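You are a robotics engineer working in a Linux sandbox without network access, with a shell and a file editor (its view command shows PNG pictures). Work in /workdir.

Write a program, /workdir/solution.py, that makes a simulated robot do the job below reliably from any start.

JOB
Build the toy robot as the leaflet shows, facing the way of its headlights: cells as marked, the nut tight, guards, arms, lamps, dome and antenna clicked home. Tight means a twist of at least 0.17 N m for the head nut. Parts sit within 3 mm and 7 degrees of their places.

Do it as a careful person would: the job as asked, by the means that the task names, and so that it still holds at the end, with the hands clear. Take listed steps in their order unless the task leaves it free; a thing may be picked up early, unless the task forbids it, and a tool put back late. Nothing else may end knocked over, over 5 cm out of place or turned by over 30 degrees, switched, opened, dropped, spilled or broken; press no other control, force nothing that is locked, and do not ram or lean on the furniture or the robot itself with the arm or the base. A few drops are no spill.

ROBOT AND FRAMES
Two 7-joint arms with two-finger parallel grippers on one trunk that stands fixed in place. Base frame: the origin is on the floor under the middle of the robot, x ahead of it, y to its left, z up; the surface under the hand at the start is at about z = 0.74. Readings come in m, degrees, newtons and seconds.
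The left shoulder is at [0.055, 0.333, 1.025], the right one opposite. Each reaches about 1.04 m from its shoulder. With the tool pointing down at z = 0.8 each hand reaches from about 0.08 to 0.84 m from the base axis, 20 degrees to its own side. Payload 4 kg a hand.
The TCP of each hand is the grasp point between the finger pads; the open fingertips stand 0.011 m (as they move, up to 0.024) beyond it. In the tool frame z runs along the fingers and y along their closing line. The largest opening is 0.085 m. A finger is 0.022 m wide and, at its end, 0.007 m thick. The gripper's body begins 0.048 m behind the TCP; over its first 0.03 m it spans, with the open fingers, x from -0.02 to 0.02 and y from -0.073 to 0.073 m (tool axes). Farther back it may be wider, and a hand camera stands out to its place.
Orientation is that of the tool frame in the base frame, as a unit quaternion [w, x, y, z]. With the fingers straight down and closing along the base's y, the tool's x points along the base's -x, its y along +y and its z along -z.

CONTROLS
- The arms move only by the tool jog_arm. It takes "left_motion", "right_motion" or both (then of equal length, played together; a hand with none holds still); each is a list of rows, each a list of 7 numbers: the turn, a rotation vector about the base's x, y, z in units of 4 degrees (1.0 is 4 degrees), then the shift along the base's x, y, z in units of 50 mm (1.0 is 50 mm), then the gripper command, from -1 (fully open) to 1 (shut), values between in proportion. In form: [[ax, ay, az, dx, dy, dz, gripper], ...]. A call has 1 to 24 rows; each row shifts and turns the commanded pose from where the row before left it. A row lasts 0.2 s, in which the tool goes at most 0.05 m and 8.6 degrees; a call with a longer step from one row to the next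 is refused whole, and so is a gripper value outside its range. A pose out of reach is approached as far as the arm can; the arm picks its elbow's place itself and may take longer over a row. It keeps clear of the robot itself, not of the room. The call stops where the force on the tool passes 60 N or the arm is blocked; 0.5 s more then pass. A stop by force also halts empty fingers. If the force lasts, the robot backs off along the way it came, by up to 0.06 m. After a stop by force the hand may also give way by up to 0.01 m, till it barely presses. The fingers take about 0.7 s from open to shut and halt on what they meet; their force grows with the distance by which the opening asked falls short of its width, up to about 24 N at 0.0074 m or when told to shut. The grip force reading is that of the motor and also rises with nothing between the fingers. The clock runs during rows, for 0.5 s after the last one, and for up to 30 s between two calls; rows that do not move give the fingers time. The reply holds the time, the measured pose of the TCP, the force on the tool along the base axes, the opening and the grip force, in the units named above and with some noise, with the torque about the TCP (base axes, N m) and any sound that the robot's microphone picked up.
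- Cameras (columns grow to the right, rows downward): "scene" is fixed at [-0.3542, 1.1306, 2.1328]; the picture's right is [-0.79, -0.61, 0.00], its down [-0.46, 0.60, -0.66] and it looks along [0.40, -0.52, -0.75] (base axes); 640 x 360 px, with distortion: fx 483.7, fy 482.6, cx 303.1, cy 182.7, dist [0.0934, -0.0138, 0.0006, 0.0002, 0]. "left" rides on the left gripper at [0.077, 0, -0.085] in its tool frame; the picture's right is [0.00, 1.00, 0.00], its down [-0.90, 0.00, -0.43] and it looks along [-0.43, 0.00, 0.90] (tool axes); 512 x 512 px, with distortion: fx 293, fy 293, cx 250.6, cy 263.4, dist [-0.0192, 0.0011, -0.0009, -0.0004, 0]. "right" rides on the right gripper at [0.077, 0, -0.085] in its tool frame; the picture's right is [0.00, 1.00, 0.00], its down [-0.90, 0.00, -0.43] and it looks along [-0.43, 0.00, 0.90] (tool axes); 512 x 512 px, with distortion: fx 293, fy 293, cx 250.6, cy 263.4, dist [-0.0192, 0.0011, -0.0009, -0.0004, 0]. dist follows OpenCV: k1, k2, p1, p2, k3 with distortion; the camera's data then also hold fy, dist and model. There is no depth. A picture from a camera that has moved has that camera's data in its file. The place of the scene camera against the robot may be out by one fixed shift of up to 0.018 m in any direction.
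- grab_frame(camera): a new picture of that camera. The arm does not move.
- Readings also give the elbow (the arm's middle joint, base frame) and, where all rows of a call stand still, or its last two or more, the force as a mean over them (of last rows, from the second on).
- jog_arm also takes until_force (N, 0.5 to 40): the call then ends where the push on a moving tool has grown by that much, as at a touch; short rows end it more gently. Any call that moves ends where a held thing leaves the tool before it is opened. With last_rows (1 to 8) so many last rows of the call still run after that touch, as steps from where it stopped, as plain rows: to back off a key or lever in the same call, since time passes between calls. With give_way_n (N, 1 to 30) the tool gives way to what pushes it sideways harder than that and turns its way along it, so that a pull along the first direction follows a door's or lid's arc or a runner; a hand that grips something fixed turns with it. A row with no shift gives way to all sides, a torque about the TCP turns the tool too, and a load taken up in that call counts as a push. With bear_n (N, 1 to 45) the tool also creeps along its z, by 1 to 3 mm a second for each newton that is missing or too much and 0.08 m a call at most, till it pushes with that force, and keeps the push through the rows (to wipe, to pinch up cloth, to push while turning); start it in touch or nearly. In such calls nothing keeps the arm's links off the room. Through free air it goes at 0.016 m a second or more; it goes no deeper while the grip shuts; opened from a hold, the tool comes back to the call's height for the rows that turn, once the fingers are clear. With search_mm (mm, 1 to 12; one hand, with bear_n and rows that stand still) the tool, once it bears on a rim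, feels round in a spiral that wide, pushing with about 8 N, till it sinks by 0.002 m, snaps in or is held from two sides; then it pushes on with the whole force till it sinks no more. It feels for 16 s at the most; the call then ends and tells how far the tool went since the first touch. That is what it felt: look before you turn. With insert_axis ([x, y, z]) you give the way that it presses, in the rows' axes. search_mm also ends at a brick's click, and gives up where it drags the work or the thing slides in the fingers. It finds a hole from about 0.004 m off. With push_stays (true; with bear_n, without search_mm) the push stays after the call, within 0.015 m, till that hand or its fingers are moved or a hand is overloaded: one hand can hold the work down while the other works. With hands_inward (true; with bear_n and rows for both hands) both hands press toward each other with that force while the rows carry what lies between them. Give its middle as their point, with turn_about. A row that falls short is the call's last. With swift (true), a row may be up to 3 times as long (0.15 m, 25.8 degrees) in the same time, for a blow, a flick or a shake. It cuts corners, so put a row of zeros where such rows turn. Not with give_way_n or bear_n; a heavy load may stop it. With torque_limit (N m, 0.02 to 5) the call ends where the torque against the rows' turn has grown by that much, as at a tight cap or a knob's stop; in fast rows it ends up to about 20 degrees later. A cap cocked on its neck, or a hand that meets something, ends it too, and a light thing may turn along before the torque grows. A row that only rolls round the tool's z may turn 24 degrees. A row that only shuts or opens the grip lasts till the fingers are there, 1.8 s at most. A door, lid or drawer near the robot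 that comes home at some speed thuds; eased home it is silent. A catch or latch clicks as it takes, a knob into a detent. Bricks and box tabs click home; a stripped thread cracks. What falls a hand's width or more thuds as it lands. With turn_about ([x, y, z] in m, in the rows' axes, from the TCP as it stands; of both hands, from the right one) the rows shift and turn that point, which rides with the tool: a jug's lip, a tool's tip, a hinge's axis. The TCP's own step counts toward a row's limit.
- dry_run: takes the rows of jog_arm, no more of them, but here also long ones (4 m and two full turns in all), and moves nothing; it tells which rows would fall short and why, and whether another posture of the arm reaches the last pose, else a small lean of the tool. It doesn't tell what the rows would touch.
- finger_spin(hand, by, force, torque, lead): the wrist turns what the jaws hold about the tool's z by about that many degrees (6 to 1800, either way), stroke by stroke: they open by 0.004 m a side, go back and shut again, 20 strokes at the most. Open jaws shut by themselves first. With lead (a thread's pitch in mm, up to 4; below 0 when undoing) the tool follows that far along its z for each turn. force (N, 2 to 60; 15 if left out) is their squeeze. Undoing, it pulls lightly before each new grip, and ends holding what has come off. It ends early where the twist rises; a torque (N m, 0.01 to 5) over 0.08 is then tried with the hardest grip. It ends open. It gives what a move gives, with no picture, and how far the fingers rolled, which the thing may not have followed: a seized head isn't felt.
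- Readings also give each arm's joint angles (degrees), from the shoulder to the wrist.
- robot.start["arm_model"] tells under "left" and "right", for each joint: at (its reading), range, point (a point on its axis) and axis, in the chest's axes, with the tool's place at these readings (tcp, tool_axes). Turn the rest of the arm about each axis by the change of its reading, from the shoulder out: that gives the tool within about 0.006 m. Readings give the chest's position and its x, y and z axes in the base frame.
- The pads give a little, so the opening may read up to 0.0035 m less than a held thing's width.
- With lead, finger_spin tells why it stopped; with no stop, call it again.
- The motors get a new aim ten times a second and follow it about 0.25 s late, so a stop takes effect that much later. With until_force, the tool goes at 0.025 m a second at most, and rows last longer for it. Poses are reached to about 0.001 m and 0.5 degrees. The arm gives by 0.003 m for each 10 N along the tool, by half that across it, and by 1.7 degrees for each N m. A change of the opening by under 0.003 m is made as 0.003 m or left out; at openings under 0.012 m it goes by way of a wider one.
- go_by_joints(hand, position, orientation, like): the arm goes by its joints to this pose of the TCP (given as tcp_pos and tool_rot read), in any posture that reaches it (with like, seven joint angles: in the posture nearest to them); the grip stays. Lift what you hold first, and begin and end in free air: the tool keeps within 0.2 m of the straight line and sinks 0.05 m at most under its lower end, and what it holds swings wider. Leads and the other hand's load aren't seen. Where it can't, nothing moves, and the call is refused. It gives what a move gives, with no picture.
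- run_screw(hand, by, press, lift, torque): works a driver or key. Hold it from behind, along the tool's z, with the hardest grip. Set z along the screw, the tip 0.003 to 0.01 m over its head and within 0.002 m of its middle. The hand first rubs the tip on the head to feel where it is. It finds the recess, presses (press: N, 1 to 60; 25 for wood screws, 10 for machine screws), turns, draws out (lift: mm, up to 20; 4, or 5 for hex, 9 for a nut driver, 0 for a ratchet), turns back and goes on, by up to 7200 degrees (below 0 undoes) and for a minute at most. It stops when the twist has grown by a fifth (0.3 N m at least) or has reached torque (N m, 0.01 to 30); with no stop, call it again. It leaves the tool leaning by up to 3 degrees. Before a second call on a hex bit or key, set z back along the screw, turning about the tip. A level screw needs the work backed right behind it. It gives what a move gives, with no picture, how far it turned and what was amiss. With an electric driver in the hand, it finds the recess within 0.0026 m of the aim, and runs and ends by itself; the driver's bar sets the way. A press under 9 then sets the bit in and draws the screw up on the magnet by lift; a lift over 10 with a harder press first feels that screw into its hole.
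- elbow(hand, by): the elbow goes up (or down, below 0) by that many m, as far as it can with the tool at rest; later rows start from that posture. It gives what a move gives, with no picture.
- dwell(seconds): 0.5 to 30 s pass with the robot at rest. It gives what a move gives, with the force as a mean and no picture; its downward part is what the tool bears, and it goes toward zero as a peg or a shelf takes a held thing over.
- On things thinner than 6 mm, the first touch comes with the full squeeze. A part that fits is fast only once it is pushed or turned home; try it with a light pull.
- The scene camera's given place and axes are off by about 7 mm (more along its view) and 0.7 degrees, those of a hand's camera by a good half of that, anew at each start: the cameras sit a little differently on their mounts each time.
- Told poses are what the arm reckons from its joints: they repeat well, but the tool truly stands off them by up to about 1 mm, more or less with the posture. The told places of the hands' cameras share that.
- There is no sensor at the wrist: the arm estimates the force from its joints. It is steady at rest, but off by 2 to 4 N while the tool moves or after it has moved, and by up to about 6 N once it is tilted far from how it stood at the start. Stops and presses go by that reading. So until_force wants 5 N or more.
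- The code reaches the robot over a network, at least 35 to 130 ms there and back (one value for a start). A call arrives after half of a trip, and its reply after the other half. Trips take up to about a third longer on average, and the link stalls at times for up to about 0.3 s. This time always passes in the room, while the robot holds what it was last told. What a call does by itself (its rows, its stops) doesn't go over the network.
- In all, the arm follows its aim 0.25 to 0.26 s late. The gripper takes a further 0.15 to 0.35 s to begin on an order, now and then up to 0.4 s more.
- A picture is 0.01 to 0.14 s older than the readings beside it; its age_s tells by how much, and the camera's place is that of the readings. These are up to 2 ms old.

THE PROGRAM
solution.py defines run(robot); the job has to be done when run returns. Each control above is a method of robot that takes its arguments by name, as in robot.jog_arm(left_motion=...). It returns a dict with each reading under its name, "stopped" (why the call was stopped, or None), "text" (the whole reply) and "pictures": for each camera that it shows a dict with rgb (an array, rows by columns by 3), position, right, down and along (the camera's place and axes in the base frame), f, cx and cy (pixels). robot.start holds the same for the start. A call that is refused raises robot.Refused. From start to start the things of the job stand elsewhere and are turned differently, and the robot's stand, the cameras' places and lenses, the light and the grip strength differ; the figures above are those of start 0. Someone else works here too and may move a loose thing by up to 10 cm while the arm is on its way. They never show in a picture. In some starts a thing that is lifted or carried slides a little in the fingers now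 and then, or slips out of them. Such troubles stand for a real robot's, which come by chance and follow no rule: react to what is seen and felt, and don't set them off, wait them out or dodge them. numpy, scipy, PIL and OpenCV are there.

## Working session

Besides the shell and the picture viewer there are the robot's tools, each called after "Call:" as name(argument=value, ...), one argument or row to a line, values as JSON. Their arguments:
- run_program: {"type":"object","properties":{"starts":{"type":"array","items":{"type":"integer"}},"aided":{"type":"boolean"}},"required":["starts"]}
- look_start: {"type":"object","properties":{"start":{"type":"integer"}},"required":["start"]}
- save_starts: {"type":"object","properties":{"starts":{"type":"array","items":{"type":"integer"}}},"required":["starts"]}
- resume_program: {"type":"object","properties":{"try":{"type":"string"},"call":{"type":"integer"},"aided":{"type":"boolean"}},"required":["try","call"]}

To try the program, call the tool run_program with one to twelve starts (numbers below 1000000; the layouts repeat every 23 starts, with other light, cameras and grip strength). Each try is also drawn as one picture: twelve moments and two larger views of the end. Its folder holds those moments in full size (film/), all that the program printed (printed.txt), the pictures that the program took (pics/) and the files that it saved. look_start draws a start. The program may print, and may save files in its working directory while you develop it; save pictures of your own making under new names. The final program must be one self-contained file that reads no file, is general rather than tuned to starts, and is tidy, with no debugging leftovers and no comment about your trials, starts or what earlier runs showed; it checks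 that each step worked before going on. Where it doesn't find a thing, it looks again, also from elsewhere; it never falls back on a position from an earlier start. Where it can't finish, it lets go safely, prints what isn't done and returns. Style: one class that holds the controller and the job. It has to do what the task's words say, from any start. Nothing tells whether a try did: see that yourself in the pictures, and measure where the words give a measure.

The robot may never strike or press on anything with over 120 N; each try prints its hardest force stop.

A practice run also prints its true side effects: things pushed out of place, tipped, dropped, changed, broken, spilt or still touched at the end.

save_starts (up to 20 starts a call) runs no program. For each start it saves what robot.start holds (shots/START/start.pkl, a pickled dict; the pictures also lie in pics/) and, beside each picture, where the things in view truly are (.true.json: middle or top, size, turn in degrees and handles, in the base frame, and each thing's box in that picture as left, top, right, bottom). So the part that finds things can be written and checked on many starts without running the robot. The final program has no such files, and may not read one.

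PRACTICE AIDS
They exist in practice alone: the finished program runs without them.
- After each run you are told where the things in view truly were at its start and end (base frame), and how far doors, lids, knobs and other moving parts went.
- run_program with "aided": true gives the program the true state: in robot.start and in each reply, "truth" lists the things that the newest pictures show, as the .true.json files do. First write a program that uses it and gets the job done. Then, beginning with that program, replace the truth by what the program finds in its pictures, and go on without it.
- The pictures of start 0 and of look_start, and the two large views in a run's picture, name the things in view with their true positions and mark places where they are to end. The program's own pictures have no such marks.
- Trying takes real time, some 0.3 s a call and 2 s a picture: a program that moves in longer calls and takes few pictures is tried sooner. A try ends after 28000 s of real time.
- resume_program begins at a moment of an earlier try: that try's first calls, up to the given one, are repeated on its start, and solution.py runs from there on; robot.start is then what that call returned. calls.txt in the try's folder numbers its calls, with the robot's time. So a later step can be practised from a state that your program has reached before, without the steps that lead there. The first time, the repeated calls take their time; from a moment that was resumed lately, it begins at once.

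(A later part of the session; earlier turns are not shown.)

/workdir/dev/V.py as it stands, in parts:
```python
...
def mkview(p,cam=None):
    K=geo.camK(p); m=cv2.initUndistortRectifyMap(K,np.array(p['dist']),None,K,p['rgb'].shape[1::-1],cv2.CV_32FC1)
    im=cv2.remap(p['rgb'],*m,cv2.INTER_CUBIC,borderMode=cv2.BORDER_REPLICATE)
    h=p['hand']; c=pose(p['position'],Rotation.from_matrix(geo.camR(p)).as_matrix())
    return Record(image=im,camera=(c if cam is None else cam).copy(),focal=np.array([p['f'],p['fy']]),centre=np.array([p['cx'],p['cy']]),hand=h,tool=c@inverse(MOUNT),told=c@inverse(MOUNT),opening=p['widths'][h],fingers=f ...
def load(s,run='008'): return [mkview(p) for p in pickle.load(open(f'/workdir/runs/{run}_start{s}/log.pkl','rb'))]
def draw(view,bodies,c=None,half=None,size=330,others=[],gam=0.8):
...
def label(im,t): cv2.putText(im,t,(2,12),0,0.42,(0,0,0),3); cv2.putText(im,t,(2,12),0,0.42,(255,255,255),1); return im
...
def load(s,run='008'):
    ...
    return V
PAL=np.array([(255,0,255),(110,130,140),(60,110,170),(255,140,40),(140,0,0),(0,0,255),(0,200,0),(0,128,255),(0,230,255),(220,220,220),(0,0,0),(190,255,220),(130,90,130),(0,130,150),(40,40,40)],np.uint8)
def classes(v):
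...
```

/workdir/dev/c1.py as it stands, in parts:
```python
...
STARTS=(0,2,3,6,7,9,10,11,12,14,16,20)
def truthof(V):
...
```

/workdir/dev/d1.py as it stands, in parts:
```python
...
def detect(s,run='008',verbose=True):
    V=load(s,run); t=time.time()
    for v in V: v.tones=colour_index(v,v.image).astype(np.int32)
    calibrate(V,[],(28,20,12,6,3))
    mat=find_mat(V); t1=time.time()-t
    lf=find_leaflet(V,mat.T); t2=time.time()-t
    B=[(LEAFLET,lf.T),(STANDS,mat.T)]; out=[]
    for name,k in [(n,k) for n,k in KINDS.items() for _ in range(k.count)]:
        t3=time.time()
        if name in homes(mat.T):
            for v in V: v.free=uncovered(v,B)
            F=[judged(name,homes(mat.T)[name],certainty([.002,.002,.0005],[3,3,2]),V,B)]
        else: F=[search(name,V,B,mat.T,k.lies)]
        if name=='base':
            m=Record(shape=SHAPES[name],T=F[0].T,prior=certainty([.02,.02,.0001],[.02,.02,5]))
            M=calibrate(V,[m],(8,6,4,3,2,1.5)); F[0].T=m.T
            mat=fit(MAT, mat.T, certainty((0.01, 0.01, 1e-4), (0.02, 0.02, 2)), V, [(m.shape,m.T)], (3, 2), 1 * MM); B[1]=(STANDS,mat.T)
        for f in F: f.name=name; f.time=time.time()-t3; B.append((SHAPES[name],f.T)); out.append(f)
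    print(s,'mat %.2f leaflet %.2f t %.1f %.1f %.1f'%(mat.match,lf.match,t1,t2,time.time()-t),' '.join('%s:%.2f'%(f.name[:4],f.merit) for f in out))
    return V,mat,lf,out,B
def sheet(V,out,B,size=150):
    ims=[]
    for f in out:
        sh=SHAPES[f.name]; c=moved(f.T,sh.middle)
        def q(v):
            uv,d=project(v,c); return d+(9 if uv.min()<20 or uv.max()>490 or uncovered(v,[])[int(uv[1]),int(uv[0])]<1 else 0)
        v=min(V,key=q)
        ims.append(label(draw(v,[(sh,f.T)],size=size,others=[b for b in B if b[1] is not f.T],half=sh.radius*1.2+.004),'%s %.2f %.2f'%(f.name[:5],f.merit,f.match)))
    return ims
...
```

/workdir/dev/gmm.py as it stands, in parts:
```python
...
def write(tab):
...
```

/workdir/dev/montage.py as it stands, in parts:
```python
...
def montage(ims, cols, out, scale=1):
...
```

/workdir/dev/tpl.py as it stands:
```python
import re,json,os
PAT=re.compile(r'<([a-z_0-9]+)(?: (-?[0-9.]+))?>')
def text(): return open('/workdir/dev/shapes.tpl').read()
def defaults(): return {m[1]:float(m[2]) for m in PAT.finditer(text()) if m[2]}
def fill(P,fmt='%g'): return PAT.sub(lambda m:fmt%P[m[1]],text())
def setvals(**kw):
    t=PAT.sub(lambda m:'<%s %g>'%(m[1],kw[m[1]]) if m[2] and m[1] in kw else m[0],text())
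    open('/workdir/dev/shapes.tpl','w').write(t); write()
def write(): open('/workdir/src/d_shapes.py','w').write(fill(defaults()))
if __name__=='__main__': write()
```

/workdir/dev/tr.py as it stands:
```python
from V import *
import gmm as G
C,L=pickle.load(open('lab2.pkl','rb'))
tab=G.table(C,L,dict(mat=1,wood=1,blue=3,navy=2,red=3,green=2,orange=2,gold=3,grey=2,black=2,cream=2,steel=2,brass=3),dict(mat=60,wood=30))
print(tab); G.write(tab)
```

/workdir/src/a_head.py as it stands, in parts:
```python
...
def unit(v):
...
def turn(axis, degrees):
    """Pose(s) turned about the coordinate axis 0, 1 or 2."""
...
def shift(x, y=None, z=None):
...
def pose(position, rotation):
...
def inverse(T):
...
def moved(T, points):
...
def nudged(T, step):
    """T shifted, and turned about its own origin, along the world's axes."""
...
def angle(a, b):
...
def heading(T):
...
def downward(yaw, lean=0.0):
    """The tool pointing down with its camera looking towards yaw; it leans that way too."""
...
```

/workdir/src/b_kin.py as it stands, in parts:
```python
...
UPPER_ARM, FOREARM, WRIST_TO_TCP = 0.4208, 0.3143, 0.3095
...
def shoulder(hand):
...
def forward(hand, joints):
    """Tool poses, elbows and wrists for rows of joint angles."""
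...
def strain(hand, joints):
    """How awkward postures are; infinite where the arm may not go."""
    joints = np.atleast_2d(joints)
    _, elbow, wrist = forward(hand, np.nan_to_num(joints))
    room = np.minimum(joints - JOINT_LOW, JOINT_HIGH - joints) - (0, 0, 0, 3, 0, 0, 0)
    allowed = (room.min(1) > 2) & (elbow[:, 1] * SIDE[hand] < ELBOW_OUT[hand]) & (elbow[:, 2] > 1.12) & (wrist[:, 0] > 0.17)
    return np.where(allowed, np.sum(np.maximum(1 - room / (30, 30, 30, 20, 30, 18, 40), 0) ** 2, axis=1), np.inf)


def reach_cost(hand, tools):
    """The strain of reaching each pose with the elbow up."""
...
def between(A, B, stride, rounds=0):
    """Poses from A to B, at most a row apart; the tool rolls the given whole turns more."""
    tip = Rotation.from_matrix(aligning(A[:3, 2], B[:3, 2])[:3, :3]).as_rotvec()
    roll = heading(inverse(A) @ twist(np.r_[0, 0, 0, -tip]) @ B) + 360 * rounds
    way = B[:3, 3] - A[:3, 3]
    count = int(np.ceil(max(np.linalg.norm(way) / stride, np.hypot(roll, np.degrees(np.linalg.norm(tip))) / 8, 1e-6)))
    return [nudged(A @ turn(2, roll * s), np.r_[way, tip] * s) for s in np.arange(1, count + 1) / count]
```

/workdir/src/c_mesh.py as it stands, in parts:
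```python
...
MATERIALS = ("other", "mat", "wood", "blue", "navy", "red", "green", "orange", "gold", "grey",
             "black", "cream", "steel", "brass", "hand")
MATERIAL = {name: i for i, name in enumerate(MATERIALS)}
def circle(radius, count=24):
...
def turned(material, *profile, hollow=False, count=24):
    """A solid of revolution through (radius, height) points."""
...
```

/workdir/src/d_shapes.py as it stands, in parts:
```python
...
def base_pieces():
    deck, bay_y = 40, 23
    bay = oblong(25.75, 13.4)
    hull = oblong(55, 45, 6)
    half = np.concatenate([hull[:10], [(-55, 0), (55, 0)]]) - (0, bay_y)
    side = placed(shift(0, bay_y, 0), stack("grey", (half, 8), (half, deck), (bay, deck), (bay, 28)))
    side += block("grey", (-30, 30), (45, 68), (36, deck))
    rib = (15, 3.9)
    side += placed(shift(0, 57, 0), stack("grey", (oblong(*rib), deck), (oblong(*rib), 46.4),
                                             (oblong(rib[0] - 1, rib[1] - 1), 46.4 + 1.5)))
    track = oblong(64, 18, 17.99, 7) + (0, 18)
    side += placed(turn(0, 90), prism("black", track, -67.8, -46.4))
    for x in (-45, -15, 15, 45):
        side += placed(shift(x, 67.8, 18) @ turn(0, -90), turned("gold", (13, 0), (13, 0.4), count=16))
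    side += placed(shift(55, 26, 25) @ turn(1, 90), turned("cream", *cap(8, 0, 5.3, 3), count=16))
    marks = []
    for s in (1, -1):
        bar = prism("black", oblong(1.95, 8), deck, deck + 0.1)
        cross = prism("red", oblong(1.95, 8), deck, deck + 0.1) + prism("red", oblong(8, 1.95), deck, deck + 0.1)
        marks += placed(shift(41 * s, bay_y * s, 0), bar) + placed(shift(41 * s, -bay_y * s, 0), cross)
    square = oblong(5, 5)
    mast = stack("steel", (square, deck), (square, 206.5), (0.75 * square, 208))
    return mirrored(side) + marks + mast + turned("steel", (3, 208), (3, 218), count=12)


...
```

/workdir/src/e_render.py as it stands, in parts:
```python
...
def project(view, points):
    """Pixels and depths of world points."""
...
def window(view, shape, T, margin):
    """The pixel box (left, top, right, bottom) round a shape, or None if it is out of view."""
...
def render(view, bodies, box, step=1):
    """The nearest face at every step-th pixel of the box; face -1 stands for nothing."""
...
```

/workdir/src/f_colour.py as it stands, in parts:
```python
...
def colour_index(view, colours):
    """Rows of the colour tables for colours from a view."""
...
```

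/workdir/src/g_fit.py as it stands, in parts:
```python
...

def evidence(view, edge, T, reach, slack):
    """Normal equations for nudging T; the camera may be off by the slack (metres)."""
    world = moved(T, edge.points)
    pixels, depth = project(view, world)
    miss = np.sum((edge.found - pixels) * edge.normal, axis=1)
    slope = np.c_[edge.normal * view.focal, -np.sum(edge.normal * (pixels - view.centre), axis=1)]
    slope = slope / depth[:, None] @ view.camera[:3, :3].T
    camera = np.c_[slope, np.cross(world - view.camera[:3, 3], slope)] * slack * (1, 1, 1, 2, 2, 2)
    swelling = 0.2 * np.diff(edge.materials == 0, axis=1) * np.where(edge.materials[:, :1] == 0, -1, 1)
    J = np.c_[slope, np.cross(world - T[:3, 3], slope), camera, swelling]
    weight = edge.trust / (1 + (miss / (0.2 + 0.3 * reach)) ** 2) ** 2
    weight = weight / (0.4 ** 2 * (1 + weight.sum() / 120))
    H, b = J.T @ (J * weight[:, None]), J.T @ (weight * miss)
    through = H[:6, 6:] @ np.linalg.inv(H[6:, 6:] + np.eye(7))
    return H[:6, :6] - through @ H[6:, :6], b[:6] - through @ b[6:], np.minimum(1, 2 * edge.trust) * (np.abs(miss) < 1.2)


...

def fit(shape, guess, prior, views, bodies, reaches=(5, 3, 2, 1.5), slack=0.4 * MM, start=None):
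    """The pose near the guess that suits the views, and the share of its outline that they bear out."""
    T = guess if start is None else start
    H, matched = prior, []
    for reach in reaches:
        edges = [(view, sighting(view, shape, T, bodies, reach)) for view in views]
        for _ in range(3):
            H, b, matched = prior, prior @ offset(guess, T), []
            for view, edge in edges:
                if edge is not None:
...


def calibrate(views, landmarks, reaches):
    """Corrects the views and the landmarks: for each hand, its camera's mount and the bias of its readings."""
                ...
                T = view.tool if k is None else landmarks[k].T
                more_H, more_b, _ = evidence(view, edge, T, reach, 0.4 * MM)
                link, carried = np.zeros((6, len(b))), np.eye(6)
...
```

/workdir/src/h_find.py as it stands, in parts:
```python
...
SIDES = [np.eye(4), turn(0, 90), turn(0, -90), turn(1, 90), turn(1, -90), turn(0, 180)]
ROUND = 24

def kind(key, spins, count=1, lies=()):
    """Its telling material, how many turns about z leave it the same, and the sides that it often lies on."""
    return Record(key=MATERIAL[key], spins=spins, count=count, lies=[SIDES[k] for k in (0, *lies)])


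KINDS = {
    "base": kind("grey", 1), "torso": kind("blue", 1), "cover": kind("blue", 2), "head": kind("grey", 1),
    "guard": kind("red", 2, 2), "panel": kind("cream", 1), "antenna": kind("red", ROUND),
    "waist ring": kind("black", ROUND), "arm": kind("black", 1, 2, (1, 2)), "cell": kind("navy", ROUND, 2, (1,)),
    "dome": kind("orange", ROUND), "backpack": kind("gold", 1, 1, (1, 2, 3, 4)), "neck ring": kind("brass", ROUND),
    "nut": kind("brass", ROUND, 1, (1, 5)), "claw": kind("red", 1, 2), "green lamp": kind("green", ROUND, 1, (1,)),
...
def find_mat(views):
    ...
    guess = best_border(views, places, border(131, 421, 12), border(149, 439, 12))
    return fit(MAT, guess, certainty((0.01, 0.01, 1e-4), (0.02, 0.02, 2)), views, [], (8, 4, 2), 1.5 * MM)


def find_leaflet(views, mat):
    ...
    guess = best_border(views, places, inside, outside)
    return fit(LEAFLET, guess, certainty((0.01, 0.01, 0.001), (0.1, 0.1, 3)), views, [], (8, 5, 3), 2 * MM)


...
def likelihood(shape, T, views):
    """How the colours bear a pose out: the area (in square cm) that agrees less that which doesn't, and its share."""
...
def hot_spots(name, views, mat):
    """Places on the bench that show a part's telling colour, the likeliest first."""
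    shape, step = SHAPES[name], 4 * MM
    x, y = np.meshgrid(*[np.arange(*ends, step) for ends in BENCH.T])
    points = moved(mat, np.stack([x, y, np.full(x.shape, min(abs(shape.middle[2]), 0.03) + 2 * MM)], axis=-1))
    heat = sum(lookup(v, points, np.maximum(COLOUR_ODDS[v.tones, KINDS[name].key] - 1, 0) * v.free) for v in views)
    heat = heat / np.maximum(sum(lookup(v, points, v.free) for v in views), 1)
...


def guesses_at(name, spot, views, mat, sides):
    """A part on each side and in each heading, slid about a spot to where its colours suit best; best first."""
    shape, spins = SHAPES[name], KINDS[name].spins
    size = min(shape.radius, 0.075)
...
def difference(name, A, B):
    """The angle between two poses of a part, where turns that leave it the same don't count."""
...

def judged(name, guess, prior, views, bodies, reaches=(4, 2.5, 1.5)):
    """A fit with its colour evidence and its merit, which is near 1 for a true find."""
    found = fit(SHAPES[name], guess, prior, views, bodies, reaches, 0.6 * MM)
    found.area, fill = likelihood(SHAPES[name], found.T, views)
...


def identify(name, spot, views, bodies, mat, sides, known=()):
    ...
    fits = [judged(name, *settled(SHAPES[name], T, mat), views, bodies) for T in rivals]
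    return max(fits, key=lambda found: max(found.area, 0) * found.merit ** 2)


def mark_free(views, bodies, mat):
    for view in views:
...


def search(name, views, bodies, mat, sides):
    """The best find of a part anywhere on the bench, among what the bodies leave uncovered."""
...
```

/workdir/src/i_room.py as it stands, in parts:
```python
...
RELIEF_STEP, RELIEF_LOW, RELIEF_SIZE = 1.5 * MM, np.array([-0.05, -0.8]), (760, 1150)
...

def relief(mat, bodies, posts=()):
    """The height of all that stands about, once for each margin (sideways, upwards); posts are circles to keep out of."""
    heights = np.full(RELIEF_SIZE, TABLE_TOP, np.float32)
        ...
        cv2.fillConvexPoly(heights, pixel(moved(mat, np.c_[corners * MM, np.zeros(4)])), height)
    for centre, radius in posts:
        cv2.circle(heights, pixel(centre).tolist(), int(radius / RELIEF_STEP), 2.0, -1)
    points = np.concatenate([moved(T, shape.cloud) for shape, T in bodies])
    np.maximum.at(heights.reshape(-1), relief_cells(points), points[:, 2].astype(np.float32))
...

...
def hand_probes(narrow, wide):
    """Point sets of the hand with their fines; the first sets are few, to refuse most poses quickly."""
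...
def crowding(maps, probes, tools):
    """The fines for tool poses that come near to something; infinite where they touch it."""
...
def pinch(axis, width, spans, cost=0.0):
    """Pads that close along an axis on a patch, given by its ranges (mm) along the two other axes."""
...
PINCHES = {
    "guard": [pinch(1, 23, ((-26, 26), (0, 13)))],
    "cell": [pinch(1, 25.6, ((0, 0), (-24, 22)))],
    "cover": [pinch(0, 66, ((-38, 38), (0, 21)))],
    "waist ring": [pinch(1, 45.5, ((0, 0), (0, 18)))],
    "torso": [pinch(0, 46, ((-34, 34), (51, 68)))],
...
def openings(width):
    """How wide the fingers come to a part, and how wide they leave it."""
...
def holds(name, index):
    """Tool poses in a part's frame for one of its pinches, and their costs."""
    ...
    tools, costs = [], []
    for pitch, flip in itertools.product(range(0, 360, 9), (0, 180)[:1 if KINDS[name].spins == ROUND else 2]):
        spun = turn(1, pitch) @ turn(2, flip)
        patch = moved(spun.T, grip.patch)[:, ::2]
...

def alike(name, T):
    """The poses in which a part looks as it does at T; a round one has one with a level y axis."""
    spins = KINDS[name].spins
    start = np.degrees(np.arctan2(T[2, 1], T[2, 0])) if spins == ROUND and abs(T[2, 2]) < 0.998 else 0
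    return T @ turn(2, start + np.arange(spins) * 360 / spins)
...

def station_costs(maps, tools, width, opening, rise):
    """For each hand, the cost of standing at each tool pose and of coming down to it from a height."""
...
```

```bash
cd /workdir/dev; python - <<'E'
import re
s=open('../src/h_find.py').read()
s=s.replace('''def kind(key, spins, count=1, lies=()):
    """Its telling material, how many turns about z leave it the same, and the sides that it often lies on."""
    return Record(key=MATERIAL[key], spins=spins, count=count, lies=[SIDES[k] for k in (0, *lies)])
''','''def kind_of(name, key, spins, count=1, lies=()):
    """A part's telling material, how many turns about z leave it the same, and the sides that it often lies on."""
    return Record(name=name, shape=SHAPES[name], key=MATERIAL[key], spins=spins, count=count,
                  lies=[SIDES[k] for k in (0, *lies)])
''')
a=s.index('KINDS = {'); b=s.index('BENCH =')
s=s[:a]+'''KINDS = {row[0]: kind_of(*row) for row in (
    ("base", "grey", 1), ("torso", "blue", 1), ("cover", "blue", 2), ("head", "grey", 1), ("guard", "red", 2, 2),
    ("panel", "cream", 1), ("antenna", "red", ROUND), ("waist ring", "black", ROUND), ("arm", "black", 1, 2, (1, 2)),
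    ("cell", "navy", ROUND, 2, (1,)), ("dome", "orange", ROUND), ("backpack", "gold", 1, 1, (1, 2, 3, 4)),
    ("neck ring", "brass", ROUND), ("nut", "brass", ROUND, 1, (1, 5)), ("claw", "red", 1, 2),
    ("green lamp", "green", ROUND, 1, (1,)), ("red lamp", "red", ROUND, 1, (1,)))}
'''+s[b:]
for f in 'hot_spots guesses_at difference judged identify search'.split(): s=s.replace(f+'(name,',f+'(kind,')
s=s.replace('SHAPES[name], KINDS[name].spins','kind.shape, kind.spins').replace('KINDS[name].','kind.')
h,t=s[:s.index('BENCH =')],s[s.index('BENCH ='):]
s=h+t.replace('SHAPES[name]','kind.shape')
s=s.replace("reaches, 0.6 * MM)","reaches)").replace("(8, 4, 2), 1.5 * MM)","(8, 4, 2))").replace("(8, 5, 3), 2 * MM)","(8, 5, 3))")
s=s.replace('''    return max(fits, key=lambda found: max(found.area, 0) * found.merit ** 2)
''','''    fits.sort(key=lambda found: -found.score)
    others = [found.score for found in fits if difference(kind, found.T, fits[0].T) > 35]
    fits[0].lead = fits[0].score / max(others + [1e-9])
    return fits[0]
''').replace('''    found.area, fill = likelihood(kind.shape, found.T, views)
    found.merit = (found.match + fill) / 1.6
''','''    area, fill = likelihood(kind.shape, found.T, views)
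    found.merit = (found.match + fill) / 1.6
    found.score = max(area, 0) * found.merit ** 2
''')
s=s.replace('''def mark_free(''','''def facing(kind, T, views):
    """Evidence that a part stands as at T and not turned round, from the pixels in which the two would differ."""
    total = 0.0
    for view in views:
        box = window(view, kind.shape, T, 4)
        if box is not None:
            part = np.s_[box[1]:box[3], box[0]:box[2]]
            drawn = [render(view, [(kind.shape, T @ turn(2, a))], box) for a in (0, 180)]
            this, that = (d.materials[d.face] for d in drawn)
            differ = ndimage.binary_erosion((this != that) & (this * that > 0), np.ones((2, 2))) * view.free[part]
            total += np.sum(differ * (COLOUR_FITS[view.tones[part], this] - COLOUR_FITS[view.tones[part], that]))
    return total


def mark_free(''')
open('../src/h_find.py','w').write(s)
s=open('../src/g_fit.py').read()
s=s.replace('''def evidence(view, edge, T, reach, slack):
    """Normal equations for nudging T; the camera may be off by the slack (metres)."""''','''def evidence(view, edge, T, reach):
    """Normal equations for nudging T; the camera may be off by the view's slack (metres)."""''').replace("slope)] * slack *","slope)] * view.slack *")
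s=s.replace("reaches=(5, 3, 2, 1.5), slack=0.4 * MM, start=None","reaches=(5, 3, 2, 1.5), start=None").replace("T, reach, slack)","T, reach)").replace("T, reach, 0.4 * MM)","T, reach)")
open('../src/g_fit.py','w').write(s)
s=open('V.py').read().replace("white=np.ones(3))","white=np.ones(3),slack=0.0005)"); open('V.py','w').write(s)
s=open('d1.py').read().replace("judged(name,","judged(k,").replace("search(name,","search(k,").replace("(3, 2), 1 * MM)","(3, 2))"); open('d1.py','w').write(s)
E
cat > /tmp/a.py <<'E'
from d1 import *
ims=[]
for s in STARTS:
    V=load(s); mat,lf,out,cams=pickle.load(open(f'det{s}.pkl','rb')); tr=truthof(V); r=[]
    for v,c in zip(V,cams): v.camera,v.tool=c; v.tones=colour_index(v,v.image)
    for n,key in (('base','base'),('head','robot head'),('torso','torso'),('panel','panel')):
        f=[f for f in out if f.name==n][0]; t=[t for t in tr if key in t['name']][0]; T=f.T
        if abs((heading(T)-t['yaw']+90+180)%360-180)>90: T=T@turn(2,180)
        mark_free(V,[(SHAPES[g.name],g.T) for g in out if g is not f],mat.T)
        e=[facing(KINDS[n],T,[v]) for v in V]; r.append('%s %.0f (min %.0f)'%(n,sum(e),min(e)))
        if n=='base':
            c=moved(T,[.055,0,.025]); v=max(V[2:],key=lambda v:unit(v.camera[:3,3]-c)@T[:3,0]*(np.abs(project(v,c)[0]-230).max()<200))
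            ims.append(np.hstack([draw(v,[(SHAPES['green lamp'],shift(9,9,9))],c=c,half=.06,size=130)]))
    print(s,r)
montage(ims,12,'../view/a.png')
E
./py /tmp/a.py
```

```text
0 ['base 92 (min -4)', 'head 598 (min -4)', 'torso 415 (min 0)', 'panel 350 (min 0)']
2 ['base 428 (min 0)', 'head 1225 (min 0)', 'torso 387 (min 0)', 'panel 171 (min -0)']
3 ['base 417 (min 0)', 'head 238 (min -9)', 'torso 309 (min 0)', 'panel 184 (min -1)']
6 ['base 325 (min 0)', 'head 771 (min 0)', 'torso 437 (min 0)', 'panel 264 (min -11)']
7 ['base 286 (min 0)', 'head 447 (min 0)', 'torso 336 (min 0)', 'panel 67 (min 0)']
9 ['base 266 (min 0)', 'head 99 (min 0)', 'torso 340 (min 0)', 'panel 250 (min -0)']
10 ['base 321 (min 0)', 'head 36 (min 0)', 'torso 253 (min 0)', 'panel 211 (min 0)']
11 ['base 201 (min -0)', 'head 129 (min -54)', 'torso 270 (min 0)', 'panel 163 (min 0)']
12 ['base 282 (min 0)', 'head 229 (min 0)', 'torso 345 (min 0)', 'panel 343 (min -9)']
14 ['base 55 (min -13)', 'head 1106 (min 0)', 'torso 386 (min 0)', 'panel 554 (min 0)']
16 ['base 65 (min -5)', 'head 194 (min 0)', 'torso 401 (min 0)', 'panel 331 (min -11)']
20 ['base 551 (min 0)', 'head 116 (min 0)', 'torso 371 (min 0)', 'panel 115 (min 0)']
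```

View /workdir/view/a.png

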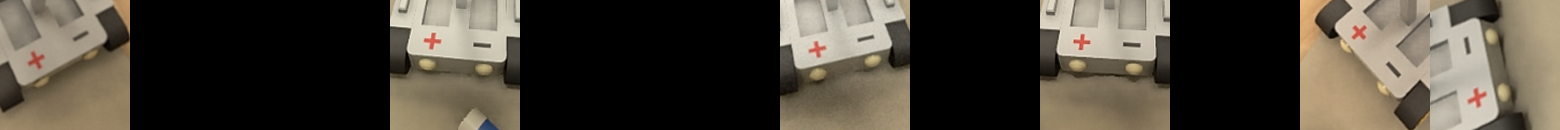

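```bash
cd /workdir/dev; python - <<'E'
s=open('../src/c_mesh.py').read().replace('"brass", "hand")','"brass", "glass", "hand")'); open('../src/c_mesh.py','w').write(s)
t=open('shapes.tpl').read(); i=t.index('turn(1, 90), turned("cream"'); t=t[:i]+t[i:].replace('"cream"','"glass"',1); open('shapes.tpl','w').write(t)
import tpl; tpl.write()
s=open('V.py').read().replace("(0,130,150),","(0,130,150),(200,0,200),"); open('V.py','w').write(s)
s=open('tr.py').read().replace("brass=3)","brass=3,glass=1)"); open('tr.py','w').write(s)
s=open('lab2.py').read().replace("    good=[","""    for f in out:
        if f.name in('base','head'):
            for v,c in zip(V,cams): v.camera,v.tool=c; v.tones=colour_index(v,v.image)
            t=[t for t in truthof(V) if ('base' if f.name=='base' else 'robot head') in t['name']][0]
            if abs((heading(f.T)-t['yaw']+90+180)%360-180)>90: f.T=f.T@turn(2,180)
    good=[""",1); open('lab2.py','w').write(s)
E
./py lab2.py; ./py tr.py | grep -A2 "cream\|glass"; ./py /tmp/a.py | cut -c1-60
```

```text
[     0 120000 120000  40408  31179  90718   9765  16115  28089  85342  75324  23952  24344  33676   2106]
    "cream": [(18, -13, -2.6, 2.2, 23, -0.3, 3.6, -0.3, -1.4, 2.5),
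              (82, 29, 10, -4.3, 22, 1.9, 3.1, -1, -0.8, 1.9)],
    "steel": [(44, -40, -1.6, 3.5, 21, 1.9, 6, -0.8, -3.6, 3.1),
--
    "glass": [(100, -4.3, -10, 0.1, 22, 1.5, 3.3, -1.2, -0.9, 2.1)],
0 ['base 155 (min 0)', 'head 600 (min -4)', 'torso 415 (min 
2 ['base 704 (min 0)', 'head 1224 (min 0)', 'torso 388 (min 
3 ['base 652 (min 0)', 'head 235 (min -8)', 'torso 310 (min 
6 ['base 343 (min 0)', 'head 766 (min 0)', 'torso 439 (min 0
7 ['base 459 (min 0)', 'head 441 (min 0)', 'torso 336 (min 0
9 ['base 378 (min 0)', 'head 98 (min 0)', 'torso 341 (min 0)
10 ['base 342 (min 0)', 'head 36 (min 0)', 'torso 253 (min 0
11 ['base 323 (min 0)', 'head 128 (min -54)', 'torso 271 (mi
12 ['base 298 (min 0)', 'head 226 (min 0)', 'torso 345 (min 
14 ['base 152 (min 0)', 'head 1089 (min 0)', 'torso 386 (min
16 ['base 89 (min 0)', 'head 189 (min 0)', 'torso 402 (min 0
20 ['base 587 (min -5)', 'head 116 (min 0)', 'torso 372 (min
```

```bash
cd /workdir/dev; python - <<'E'
s=open('../src/i_room.py').read()
s=s.replace('''def relief(mat, bodies, posts=()):
    """The height of all that stands about, once for each margin (sideways, upwards); posts are circles to keep out of."""''','''def relief(mat, bodies):
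    """The height of all that stands about, once for each margin (sideways, upwards)."""''')
s=s.replace('''    for centre, radius in posts:
        cv2.circle(heights, pixel(centre).tolist(), int(radius / RELIEF_STEP), 2.0, -1)
''','')
s=s.replace("def alike(name, T)","def alike(kind, T)").replace("    spins = KINDS[name].spins\n","    spins = kind.spins\n")
s=s[:s.index('def station_costs')]+'''def nearest_alike(kind, T, reference):
    """Of the poses in which a part looks as it does at T, the one nearest to a reference."""
    roll, pitch = heading(inverse(T) @ reference), 360 / kind.spins
    return T @ turn(2, roll if kind.spins == ROUND else pitch * round(roll / pitch))


PARKS = {"left": pose((0.28, 0.52, 1.08), downward(150)), "right": pose((0.28, -0.34, 1.08), downward(-150))}
OTHER = {"left": "right", "right": "left"}


def clear_of(other, tools):
    """Whether the hand and its wrist keep away from the other hand."""
    points = moved(tools, [(0, 0, 0), (0.08, 0, -0.1), (0, 0, -WRIST_TO_TCP)])[..., None, :2]
    return np.linalg.norm(points - moved(other, [(0, 0, 0), (0.05, 0, 0)])[:, :2], axis=-1).min((1, 2)) > 0.15


def lean_cost(up_in_tool):
    lean = np.degrees(np.arccos(np.clip(-up_in_tool, -1, 1)))
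    return np.where(lean < 93, 0.35 * np.minimum(lean / 30, (lean / 30) ** 2), np.inf)


def station_costs(maps, tools, width, opening, rise):
    """For each hand, the cost of standing at each tool pose and of coming down to it from a height."""
    flat = tools.reshape(-1, 4, 4)
    cost = lean_cost(flat[:, 2, 2])
    alive = np.flatnonzero(np.isfinite(cost))
    cost[alive] += crowding(maps, hand_probes(width, opening), flat[alive])
    alive = np.flatnonzero(np.isfinite(cost))
    costs = np.full((len(HANDS), len(flat)), np.inf)
    for k, hand in enumerate(HANDS):
        free = alive[clear_of(PARKS[OTHER[hand]], flat[alive])]
        if len(free):
            costs[k, free] = cost[free] + reach_cost(hand, flat[free]) + reach_cost(hand, shift(rise * UP) @ flat[free])
    return costs.reshape((len(HANDS),) + tools.shape[:-2])


def best_move(kind, maps, T, goals, fines, rise, coaxial=False):
    """The cheapest way to take a part at T and leave it at one of the goals, which have fines."""
    best, starts = Record(cost=np.inf), alike(kind, T)
    for index, grip in enumerate(PINCHES[kind.name]):
        tools, costs = holds(kind.name, index)
        bound = costs + sum(lean_cost((tools[:, :3, 2] @ places[:, 2, :3].T).min(1)) for places in (starts, goals))
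        if coaxial:
            bound[(tools[:, 2, 2] > -0.999) | (np.abs(tools[:, 0, 3]) > 0.1 * MM)] = np.inf
        come, leave = openings(grip.width)
        for batch in np.array_split(np.argsort(bound), 1 + len(bound) * len(goals) // 1500):
            batch = batch[bound[batch] < min(best.cost - 0.25, 99)]
            put = station_costs(maps, goals @ tools[batch, None], grip.width, leave, rise) + fines
            batch, put = batch[np.isfinite(put).any((0, 2))], put[:, np.isfinite(put).any((0, 2))]
            get = station_costs(maps, starts @ tools[batch, None], grip.width, come, 0.06)
            total = costs[batch] + get.min(2) + put.min(2)
            if total.min(initial=np.inf) < best.cost:
                k, g = np.unravel_index(np.argmin(total), total.shape)
                best = Record(cost=total[k, g], hand=HANDS[k], width=grip.width, hold=tools[batch[g]],
                              start=starts[np.argmin(get[k, g])], goal=np.argmin(put[k, g]))
    return best


def free_spot(maps, mat, near):
    """A roomy place on the mat, not far from a point."""
    room = cv2.distanceTransform(np.uint8(np.abs(maps[0] - MAT_TOP) < 3 * MM), cv2.DIST_L2, 3) * RELIEF_STEP
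    space = cv2.distanceTransform(np.uint8(maps[0] < MAT_TOP + 3 * MM), cv2.DIST_L2, 3) * RELIEF_STEP
    xy = RELIEF_LOW + RELIEF_STEP * np.moveaxis(np.indices(RELIEF_SIZE)[:, ::4, ::4], 0, -1)
    merit = 3 * np.minimum(room, 0.05)[::4, ::4] + np.minimum(space, 0.11)[::4, ::4] - 0.15 * np.linalg.norm(xy - near[:2], axis=-1)
    return np.r_[xy[np.unravel_index(np.argmax(merit), merit.shape)], MAT_TOP]


# ---------------------------------------------------------------- the leaflet's steps

def step(label, name, parent, place, depth, click=None, drop=0, gate=0, tip=0):
    """A part's seat on its parent and how deep it goes in (mm); where to press for its click; how far it may
    fall into the seat; from how far aside it must come."""
    return Record(label=label, kind=KINDS[name], parent=parent, seat=shift(np.multiply(place, MM)) @ turn(1, tip),
                  depth=depth * MM, click=click and np.multiply(click, MM), gate=gate * MM,
                  drops=np.unique(np.linspace(0, drop, 4)) * MM)


STEPS = [
    step("left guard", "guard", "base", (0, 57, 40), 8, click=(0, 0, 13)),
    step("right guard", "guard", "base", (0, -57, 40), 8, click=(0, 0, 13)),
    step("right cell", "cell", "base", (0, -23, 41), 12, drop=6, tip=90),
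    step("left cell", "cell", "base", (0, 23, 41), 12, drop=6, tip=-90),
    step("cover", "cover", "base", (0, 0, 40), 178),
    step("waist ring", "waist ring", "base", (0, 0, 74), 144),
    step("torso", "torso", "base", (0, 0, 92), 126, drop=9),
    step("backpack", "backpack", "torso", (-42.5, 0, 11), 39),
    step("panel", "panel", "torso", (25.5, 0, 11), 39, drop=21),
    step("neck ring", "neck ring", "base", (0, 0, 160), 58),
    step("head", "head", "base", (0, 0, 172), 46),
    step("nut", "nut", "head", (0, 0, 38), 8),
    step("left arm", "arm", "torso", (0, 52, 44), 14, click=(0, 2, 21), gate=10),
    step("right arm", "arm", "torso", (0, -52, 44), 14, click=(0, -2, 21), gate=-10),
    step("left claw", "claw", "left arm", (65, 0, 10), 13),
    step("right claw", "claw", "right arm", (65, 0, 10), 13),
    step("green lamp", "green lamp", "head", (0, 37, 23.5), 8.5, click=(0, 0, 19)),
    step("red lamp", "red lamp", "head", (0, -37, 23.5), 8.5, click=(0, 0, 19)),
    step("dome", "dome", "head", (0, 0, 38), 18, click=(0, 0, 34)),
    step("antenna", "antenna", "backpack", (0, 0, 38), 11, click=(0, 0, 92))]


def seats(step, parent):
    """The poses in which a part may be let go at its step, and their fines."""
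    return (np.concatenate([shift(drop * UP) @ alike(step.kind, parent @ step.seat) for drop in step.drops]),
            np.repeat(step.drops, step.kind.spins) / (12 * MM))
'''
open('../src/i_room.py','w').write(s)
s=open('../src/b_kin.py').read()
s=s.replace('''    return np.where(allowed, np.sum(np.maximum(1 - room / (30, 30, 30, 20, 30, 18, 40), 0) ** 2, axis=1), np.inf)
''','''    cramped = np.sum(np.maximum(1 - room / (30, 30, 30, 20, 30, 18, 40), 0) ** 2, axis=1)
    return np.where(allowed, cramped + 3 * np.maximum(1 - np.abs(joints[:, 5]) / 30, 0) ** 2, np.inf)


def swivel(hand, joints):
    """How far the elbow has swung from its highest place, in degrees."""
    _, elbow, wrist = forward(hand, joints)
    along, upper = unit(wrist[0] - shoulder(hand)), elbow[0] - shoulder(hand)
    across = unit(np.cross(UP, along))
    return np.degrees(np.arctan2(upper @ across, upper @ np.cross(along, across)))
''')
s=s.replace('''    return [nudged(A @ turn(2, roll * s), np.r_[way, tip] * s) for s in np.arange(1, count + 1) / count]''','''    marks = np.arange(1, count + 1) if count < 2 else np.r_[0.35, 1:count, count - 0.35, count]
    return [nudged(A @ turn(2, roll * s), np.r_[way, tip] * s) for s in marks / count]''').replace("at most a row apart; the tool","at most a row apart and eased at the ends; the tool")
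open('../src/b_kin.py','w').write(s)
E
cat > p1.py <<'E'
from d1 import *
def plan_all(s,verbose=True):
    mat,lf,out,cams=pickle.load(open(f'det{s}.pkl','rb')); mat=mat.T
    loose=[f for f in out if f.name!='base']; toy={'base':('base',out[0].T)}; res=[]
    for st in STEPS:
        t=time.time(); f=[f for f in loose if f.name==st.kind.name][0]; loose=[g for g in loose if g is not f]
        B=[(LEAFLET,lf.T),(STANDS,mat)]+[(SHAPES[g.name],g.T) for g in loose]+[(SHAPES[n],T) for n,T in toy.values()]
        maps=relief(mat,B); goals,fines=seats(st,toy[st.parent][1])
        m=best_move(st.kind,maps,f.T,goals,fines,st.depth+.03,st.label=='nut')
        toy[st.label]=(f.name,toy[st.parent][1]@st.seat)
        if np.isfinite(m.cost):
            a,b=m.start@m.hold,goals[m.goal]@m.hold
            res.append('%s %.1f%s %d/%d%s'%(st.label.split()[-1][:4],m.cost,m.hand[0],angle(a[:3,2],-UP),angle(b[:3,2],-UP)*-np.sign(b[2,0]+1e-9),' d%d'%(fines[m.goal]*12+.5) if fines[m.goal] else '')+(' %.0fs'%(time.time()-t) if time.time()-t>2 else ''))
        else: res.append('%s NONE(%d) %.0fs'%(st.label.upper(),angle(f.T[:3,2],UP),time.time()-t))
    print(s,', '.join(res))
if __name__=='__main__':
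    for s in map(int,sys.argv[1:]): plan_all(s)
E
(time ./py p1.py 0 3 6) 2>&1 & ./py p1.py 10 14 > /tmp/o2; wait; cat /tmp/o2
```

```text
0 guar 2.8l 18/17, guar 2.4r 17/17, RIGHT CELL NONE(89) 1s, LEFT CELL NONE(96) 1s, cove 2.5l 26/26, ring 2.4l 35/44, tors 1.7l 9/8, back 1.3l 0/0 2s, pane 4.5r 9/-8 d21, ring 1.3r 0/0, head 0.2l 0/0, nut 1.3r 0/0, LEFT ARM NONE(14) 3s, RIGHT ARM NONE(8) 0s, claw 2.4r 8/9, claw 2.6r 13/-9, lamp 2.3r 2/0, lamp 2.7l 0/0, dome 0.9r 0/0, ante 4.2r 9/8
3 guar 2.4r 17/17, guar 4.2r 26/26, RIGHT CELL NONE(89) 1s, LEFT CELL NONE(89) 1s, cove 2.1l 21/27, ring 2.2l 40/53, tors 1.7l 8/-9, back 1.3r 0/0, pane 4.1l 18/18 d21, ring 1.6l 0/0, head 0.2l 0/0, nut 1.1l 0/0, LEFT ARM NONE(0) 0s, RIGHT ARM NONE(89) 0s, claw 3.1l 11/8, claw 4.3r 9/-8, lamp 3.7r 17/17, RED LAMP NONE(90) 0s, dome 1.0r 7/-8, ante 2.3r 26/26
6 LEFT GUARD NONE(0) 0s, guar 2.9l 18/17, RIGHT CELL NONE(89) 1s, LEFT CELL NONE(90) 1s, cove 2.1l 45/45, ring 1.9l 44/44, tors 1.7l 9/9, BACKPACK NONE(91) 0s, pane 4.1r 18/-18 d21, ring 1.8r 1/0, head 0.3l 11/0, nut 1.3l 0/0, arm 1.6l 17/18, arm 1.8r 9/9, claw 2.5r 1/0, claw 2.6r 9/9, lamp 4.7r 8/81, lamp 3.6l 17/18, dome 0.9l 0/0, ante 2.7r 18/17

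real	0m24.732s
user	0m24.207s
sys	0m0.152s
10 guar 2.6l 18/17, guar 2.4r 17/17, RIGHT CELL NONE(89) 1s, LEFT CELL NONE(88) 1s, cove 2.4r 36/35, ring 2.3l 43/44, tors 1.7l 9/8, back 2.1r 8/9 2s, pane 4.1r 17/18 d21, ring 2.7l 28/44, head 0.3l 9/0, NUT NONE(89) 0s, arm 1.8r 9/-9 2s, arm 1.9l 6/0, claw 2.6l 8/9, claw 2.7r 9/8, GREEN LAMP NONE(89) 0s, lamp 3.0r 8/9, dome 0.9r 1/0, ante 2.9r 17/17
14 guar 2.4l 17/17, guar 4.6r 28/26, RIGHT CELL NONE(89) 1s, LEFT CELL NONE(73) 1s, cove 5.3l 26/26, ring 2.6l 44/44, tors 1.7l 8/8, back 1.7r 9/-8, pane 4.9l 27/26 d21, ring 1.4r 0/0, head 1.0l 9/8, NUT NONE(88) 0s, arm 1.6l 17/17, RIGHT ARM NONE(92) 0s, claw 2.3l 9/8, claw 4.1l 1/0, GREEN LAMP NONE(88) 0s, RED LAMP NONE(84) 0s, dome 1.0l 5/8, ANTENNA NONE(0) 1s
```

```bash
cd /workdir/dev; python - <<'E'
s=open('../src/i_room.py').read()
s=s.replace('''"cell": [pinch(1, 25.6, ((0, 0), (-24, 22)))],''','''"cell": [pinch(2, 50, ((-3, 3), (-3, 3)), -1.0)],''')
s=s.replace('''    for pitch, flip in itertools.product(range(0, 360, 9), (0, 180)[:1 if KINDS[name].spins == ROUND else 2]):
''','''    pitches, flips = range(0, 360, 9), (0, 180)
    if KINDS[name].spins == ROUND:
        pitches, flips = ((0, 7.5), flips) if abs(grip.frame[2, 1]) > 0.5 else (pitches, (0,))
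    for pitch, flip in itertools.product(pitches, flips):
''')
open('../src/i_room.py','w').write(s)
s=open('p1.py').read()
s=s.replace("""        else: res.append('%s NONE(%d) %.0fs'%(st.label.upper(),angle(f.T[:3,2],UP),time.time()-t))""","""        else:
            G,c=holds(f.name,0); G=G[::3]; w=PINCHES[f.name][0].width
            put=station_costs(maps,goals@G[:,None],w,openings(w)[1],st.depth+.03).min((1,2)); get=station_costs(maps,alike(st.kind,f.T)@G[:,None],w,openings(w)[0],.06).min((1,2))
            res.append('%s NONE(%d) at %s get %s put %s'%(st.label.upper(),angle(f.T[:3,2],UP),f.T[:2,3].round(2),get.round(1),put.round(1)))""")
s=s.replace("print(s,', '.join(res))","print(s,'base',out[0].T[:2,3].round(2),round(heading(out[0].T)),', '.join(r for r in res if verbose or 'NONE' in r or float(r.split()[1][:-1])>4.5))").replace("plan_all(s)\n","plan_all(s,False)\n")
open('p1.py','w').write(s)
E
./py p1.py 0 2 3 6 7 9 & ./py p1.py 10 11 12 14 16 20 > /tmp/o2; wait; cat /tmp/o2
```

```text
0 base [0.46 0.12] -93 RIGHT CELL NONE(89) at [0.37 0.31] get [2.1 inf] put [inf inf], LEFT CELL NONE(96) at [0.27 0.57] get [ 0. inf] put [inf inf], LEFT ARM NONE(14) at [ 0.24 -0.08] get [1.4 0.2] put [0.1 0.1], RIGHT ARM NONE(8) at [ 0.26 -0.26] get [inf inf] put [0.1 0.1]
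2 base [0.63 0.19] 0 RIGHT CELL NONE(89) at [0.38 0.58] get [ 0. inf] put [inf inf], LEFT CELL NONE(90) at [0.39 0.41] get [ 0. inf] put [inf inf], RIGHT ARM NONE(7) at [ 0.66 -0.19] get [0.2 0. ] put [0.3 inf], RIGHT CLAW NONE(18) at [ 0.68 -0.  ] get [0. 0.] put [1.2 inf], GREEN LAMP NONE(0) at [ 0.38 -0.21] get [inf 0.5] put [0.9 inf], lamp 7.0l 8/81
3 base [0.63 0.06] 2 cell 4.9l 7/-67 d6, LEFT CELL NONE(89) at [0.37 0.33] get [0.1 0. ] put [inf inf], LEFT ARM NONE(0) at [ 0.5  -0.39] get [inf  0.] put [0.3 inf], RIGHT ARM NONE(89) at [ 0.69 -0.4 ] get [inf inf] put [inf inf], RED LAMP NONE(90) at [0.37 0.21] get [inf inf] put [0.9 0.9]
6 base [0.42 0.14] 180 LEFT GUARD NONE(0) at [ 0.44 -0.05] get [inf inf] put [0.5 0.5], cell 5.6r 7/-67 d6, LEFT CELL NONE(90) at [0.42 0.47] get [ 0. inf] put [inf inf], BACKPACK NONE(91) at [ 0.32 -0.35] get [inf 2.5] put [0. 0.], lamp 4.7r 8/81
7 base [0.58 0.02] -14 LEFT GUARD NONE(0) at [ 0.69 -0.01] get [0.7 0.5] put [0.5 0.4], cell 4.9l 7/-67 d6, LEFT CELL NONE(89) at [0.48 0.21] get [0. 0.] put [inf inf], BACKPACK NONE(90) at [ 0.65 -0.45] get [inf inf] put [0. 0.], LEFT ARM NONE(0) at [ 0.58 -0.19] get [0.1 0. ] put [0.3 inf], lamp 5.5l 62/26
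9 base [0.52 0.16] -19 cell 5.4l 12/-67 d6, LEFT CELL NONE(90) at [0.39 0.2 ] get [0. 0.] put [inf inf]
10 base [0.46 0.03] -162 RIGHT CELL NONE(89) at [0.6 0.2] get [0.3 0.1] put [inf inf], LEFT CELL NONE(88) at [0.34 0.53] get [ 0. inf] put [inf inf], NUT NONE(89) at [0.22 0.14] get [1.4 0.3] put [0. 0.], GREEN LAMP NONE(89) at [ 0.25 -0.32] get [inf  2.] put [0.9 0.9]
11 base [0.53 0.13] 4 cell 5.9l 7/-67 d6, LEFT CELL NONE(89) at [0.36 0.55] get [ 0. inf] put [inf inf], NUT NONE(87) at [0.6  0.31] get [0.  0.5] put [0. 0.], LEFT ARM NONE(4) at [ 0.53 -0.02] get [0.1 0.1] put [0.1 inf], claw 6.5l 9/17, RED LAMP NONE(89) at [0.34 0.37] get [0.2 inf] put [0.9 0.9]
12 base [0.42 0.02] -179 RIGHT CELL NONE(89) at [0.24 0.31] get [1.8 0.1] put [inf inf], LEFT CELL NONE(90) at [0.28 0.42] get [0.6 inf] put [inf inf], arm 4.6r 4/8, RED LAMP NONE(89) at [ 0.32 -0.26] get [inf 0.2] put [0.8 0.9]
14 base [0.46 0.19] -95 guar 4.6r 28/26, RIGHT CELL NONE(89) at [0.25 0.43] get [0.5 inf] put [inf inf], LEFT CELL NONE(73) at [0.28 0.59] get [0.1 inf] put [inf inf], cove 5.3l 26/26, pane 4.9l 27/26 d21, NUT NONE(88) at [0.22 0.18] get [0.2 0. ] put [0. 0.], RIGHT ARM NONE(92) at [ 0.56 -0.2 ] get [inf inf] put [0.1 0.1], GREEN LAMP NONE(88) at [ 0.25 -0.16] get [0.  0.1] put [0.9 0.9], RED LAMP NONE(84) at [0.25 0.12] get [0.1 0. ] put [0.9 0.9], ANTENNA NONE(0) at [ 0.32 -0.24] get [inf 0.1] put [0.1 inf]
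16 base [0.45 0.14] 75 LEFT GUARD NONE(30) at [ 0.24 -0.09] get [inf inf] put [0.4 0.5], RIGHT CELL NONE(90) at [0.26 0.39] get [0.4 inf] put [inf inf], LEFT CELL NONE(89) at [0.22 0.57] get [0.1 inf] put [inf inf], NUT NONE(88) at [0.56 0.44] get [ 0. inf] put [0. 0.], arm 7.6l 61/-78, GREEN LAMP NONE(89) at [ 0.39 -0.1 ] get [0. 0.] put [0.9 0.9], RED LAMP NONE(89) at [0.39 0.31] get [1.5 inf] put [0.9 0.9]
20 base [0.67 0.06] -155 RIGHT GUARD NONE(0) at [ 0.68 -0.06] get [inf inf] put [0.5 0.6], RIGHT CELL NONE(89) at [0.51 0.14] get [0. 0.] put [inf inf], LEFT CELL NONE(90) at [0.65 0.37] get [ 0. inf] put [inf inf], NUT NONE(0) at [0.42 0.15] get [0. 0.] put [0.  0.1], LEFT ARM NONE(8) at [ 0.6  -0.38] get [inf  0.] put [0.1 0.1], GREEN LAMP NONE(89) at [ 0.59 -0.08] get [0.6 0.3] put [1.  1.6], RED LAMP NONE(89) at [0.41 0.31] get [0.2 0.3] put [0.9 inf], ANTENNA NONE(0) at [ 0.51 -0.35] get [0.1 0. ] put [inf inf]
```

```bash
cd /workdir/dev; sed -i 's/pinch(2, 50, ((-3, 3), (-3, 3)), -1.0)/pinch(2, 49.5, ((-9, 9), (-9, 9)))/' ../src/i_room.py; cat > /tmp/a.py <<'E'
from d1 import *
ims=[]
for s,p in ((0,(.26,-.26)),(3,(.69,-.4)),(3,(.37,.21)),(6,(.44,-.05)),(7,(.65,-.45)),(16,(.24,-.09)),(20,(.68,-.06)),(14,(.56,-.2)),(7,(.69,-.01)),(20,(.42,.15))):
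    V=load(s); mat,lf,out,cams=pickle.load(open(f'det{s}.pkl','rb'))
    for v,c in zip(V,cams): v.camera,v.tool=c
    c=np.r_[p,.755]; v=min(V,key=lambda v:np.abs(project(v,c)[0]-(256,200)).max())
    f=min(out,key=lambda f:np.linalg.norm(f.T[:3,3]-c))
    ims.append(label(draw(v,[(SHAPES[f.name],f.T)],c=c,half=.12,size=300),'%d %s mat %s'%(s,f.name,moved(inverse(mat.T),f.T[:3,3]).round(3))))
montage(ims,5,'../view/a.png')
E
./py /tmp/a.py
```

```text
(no output)
```

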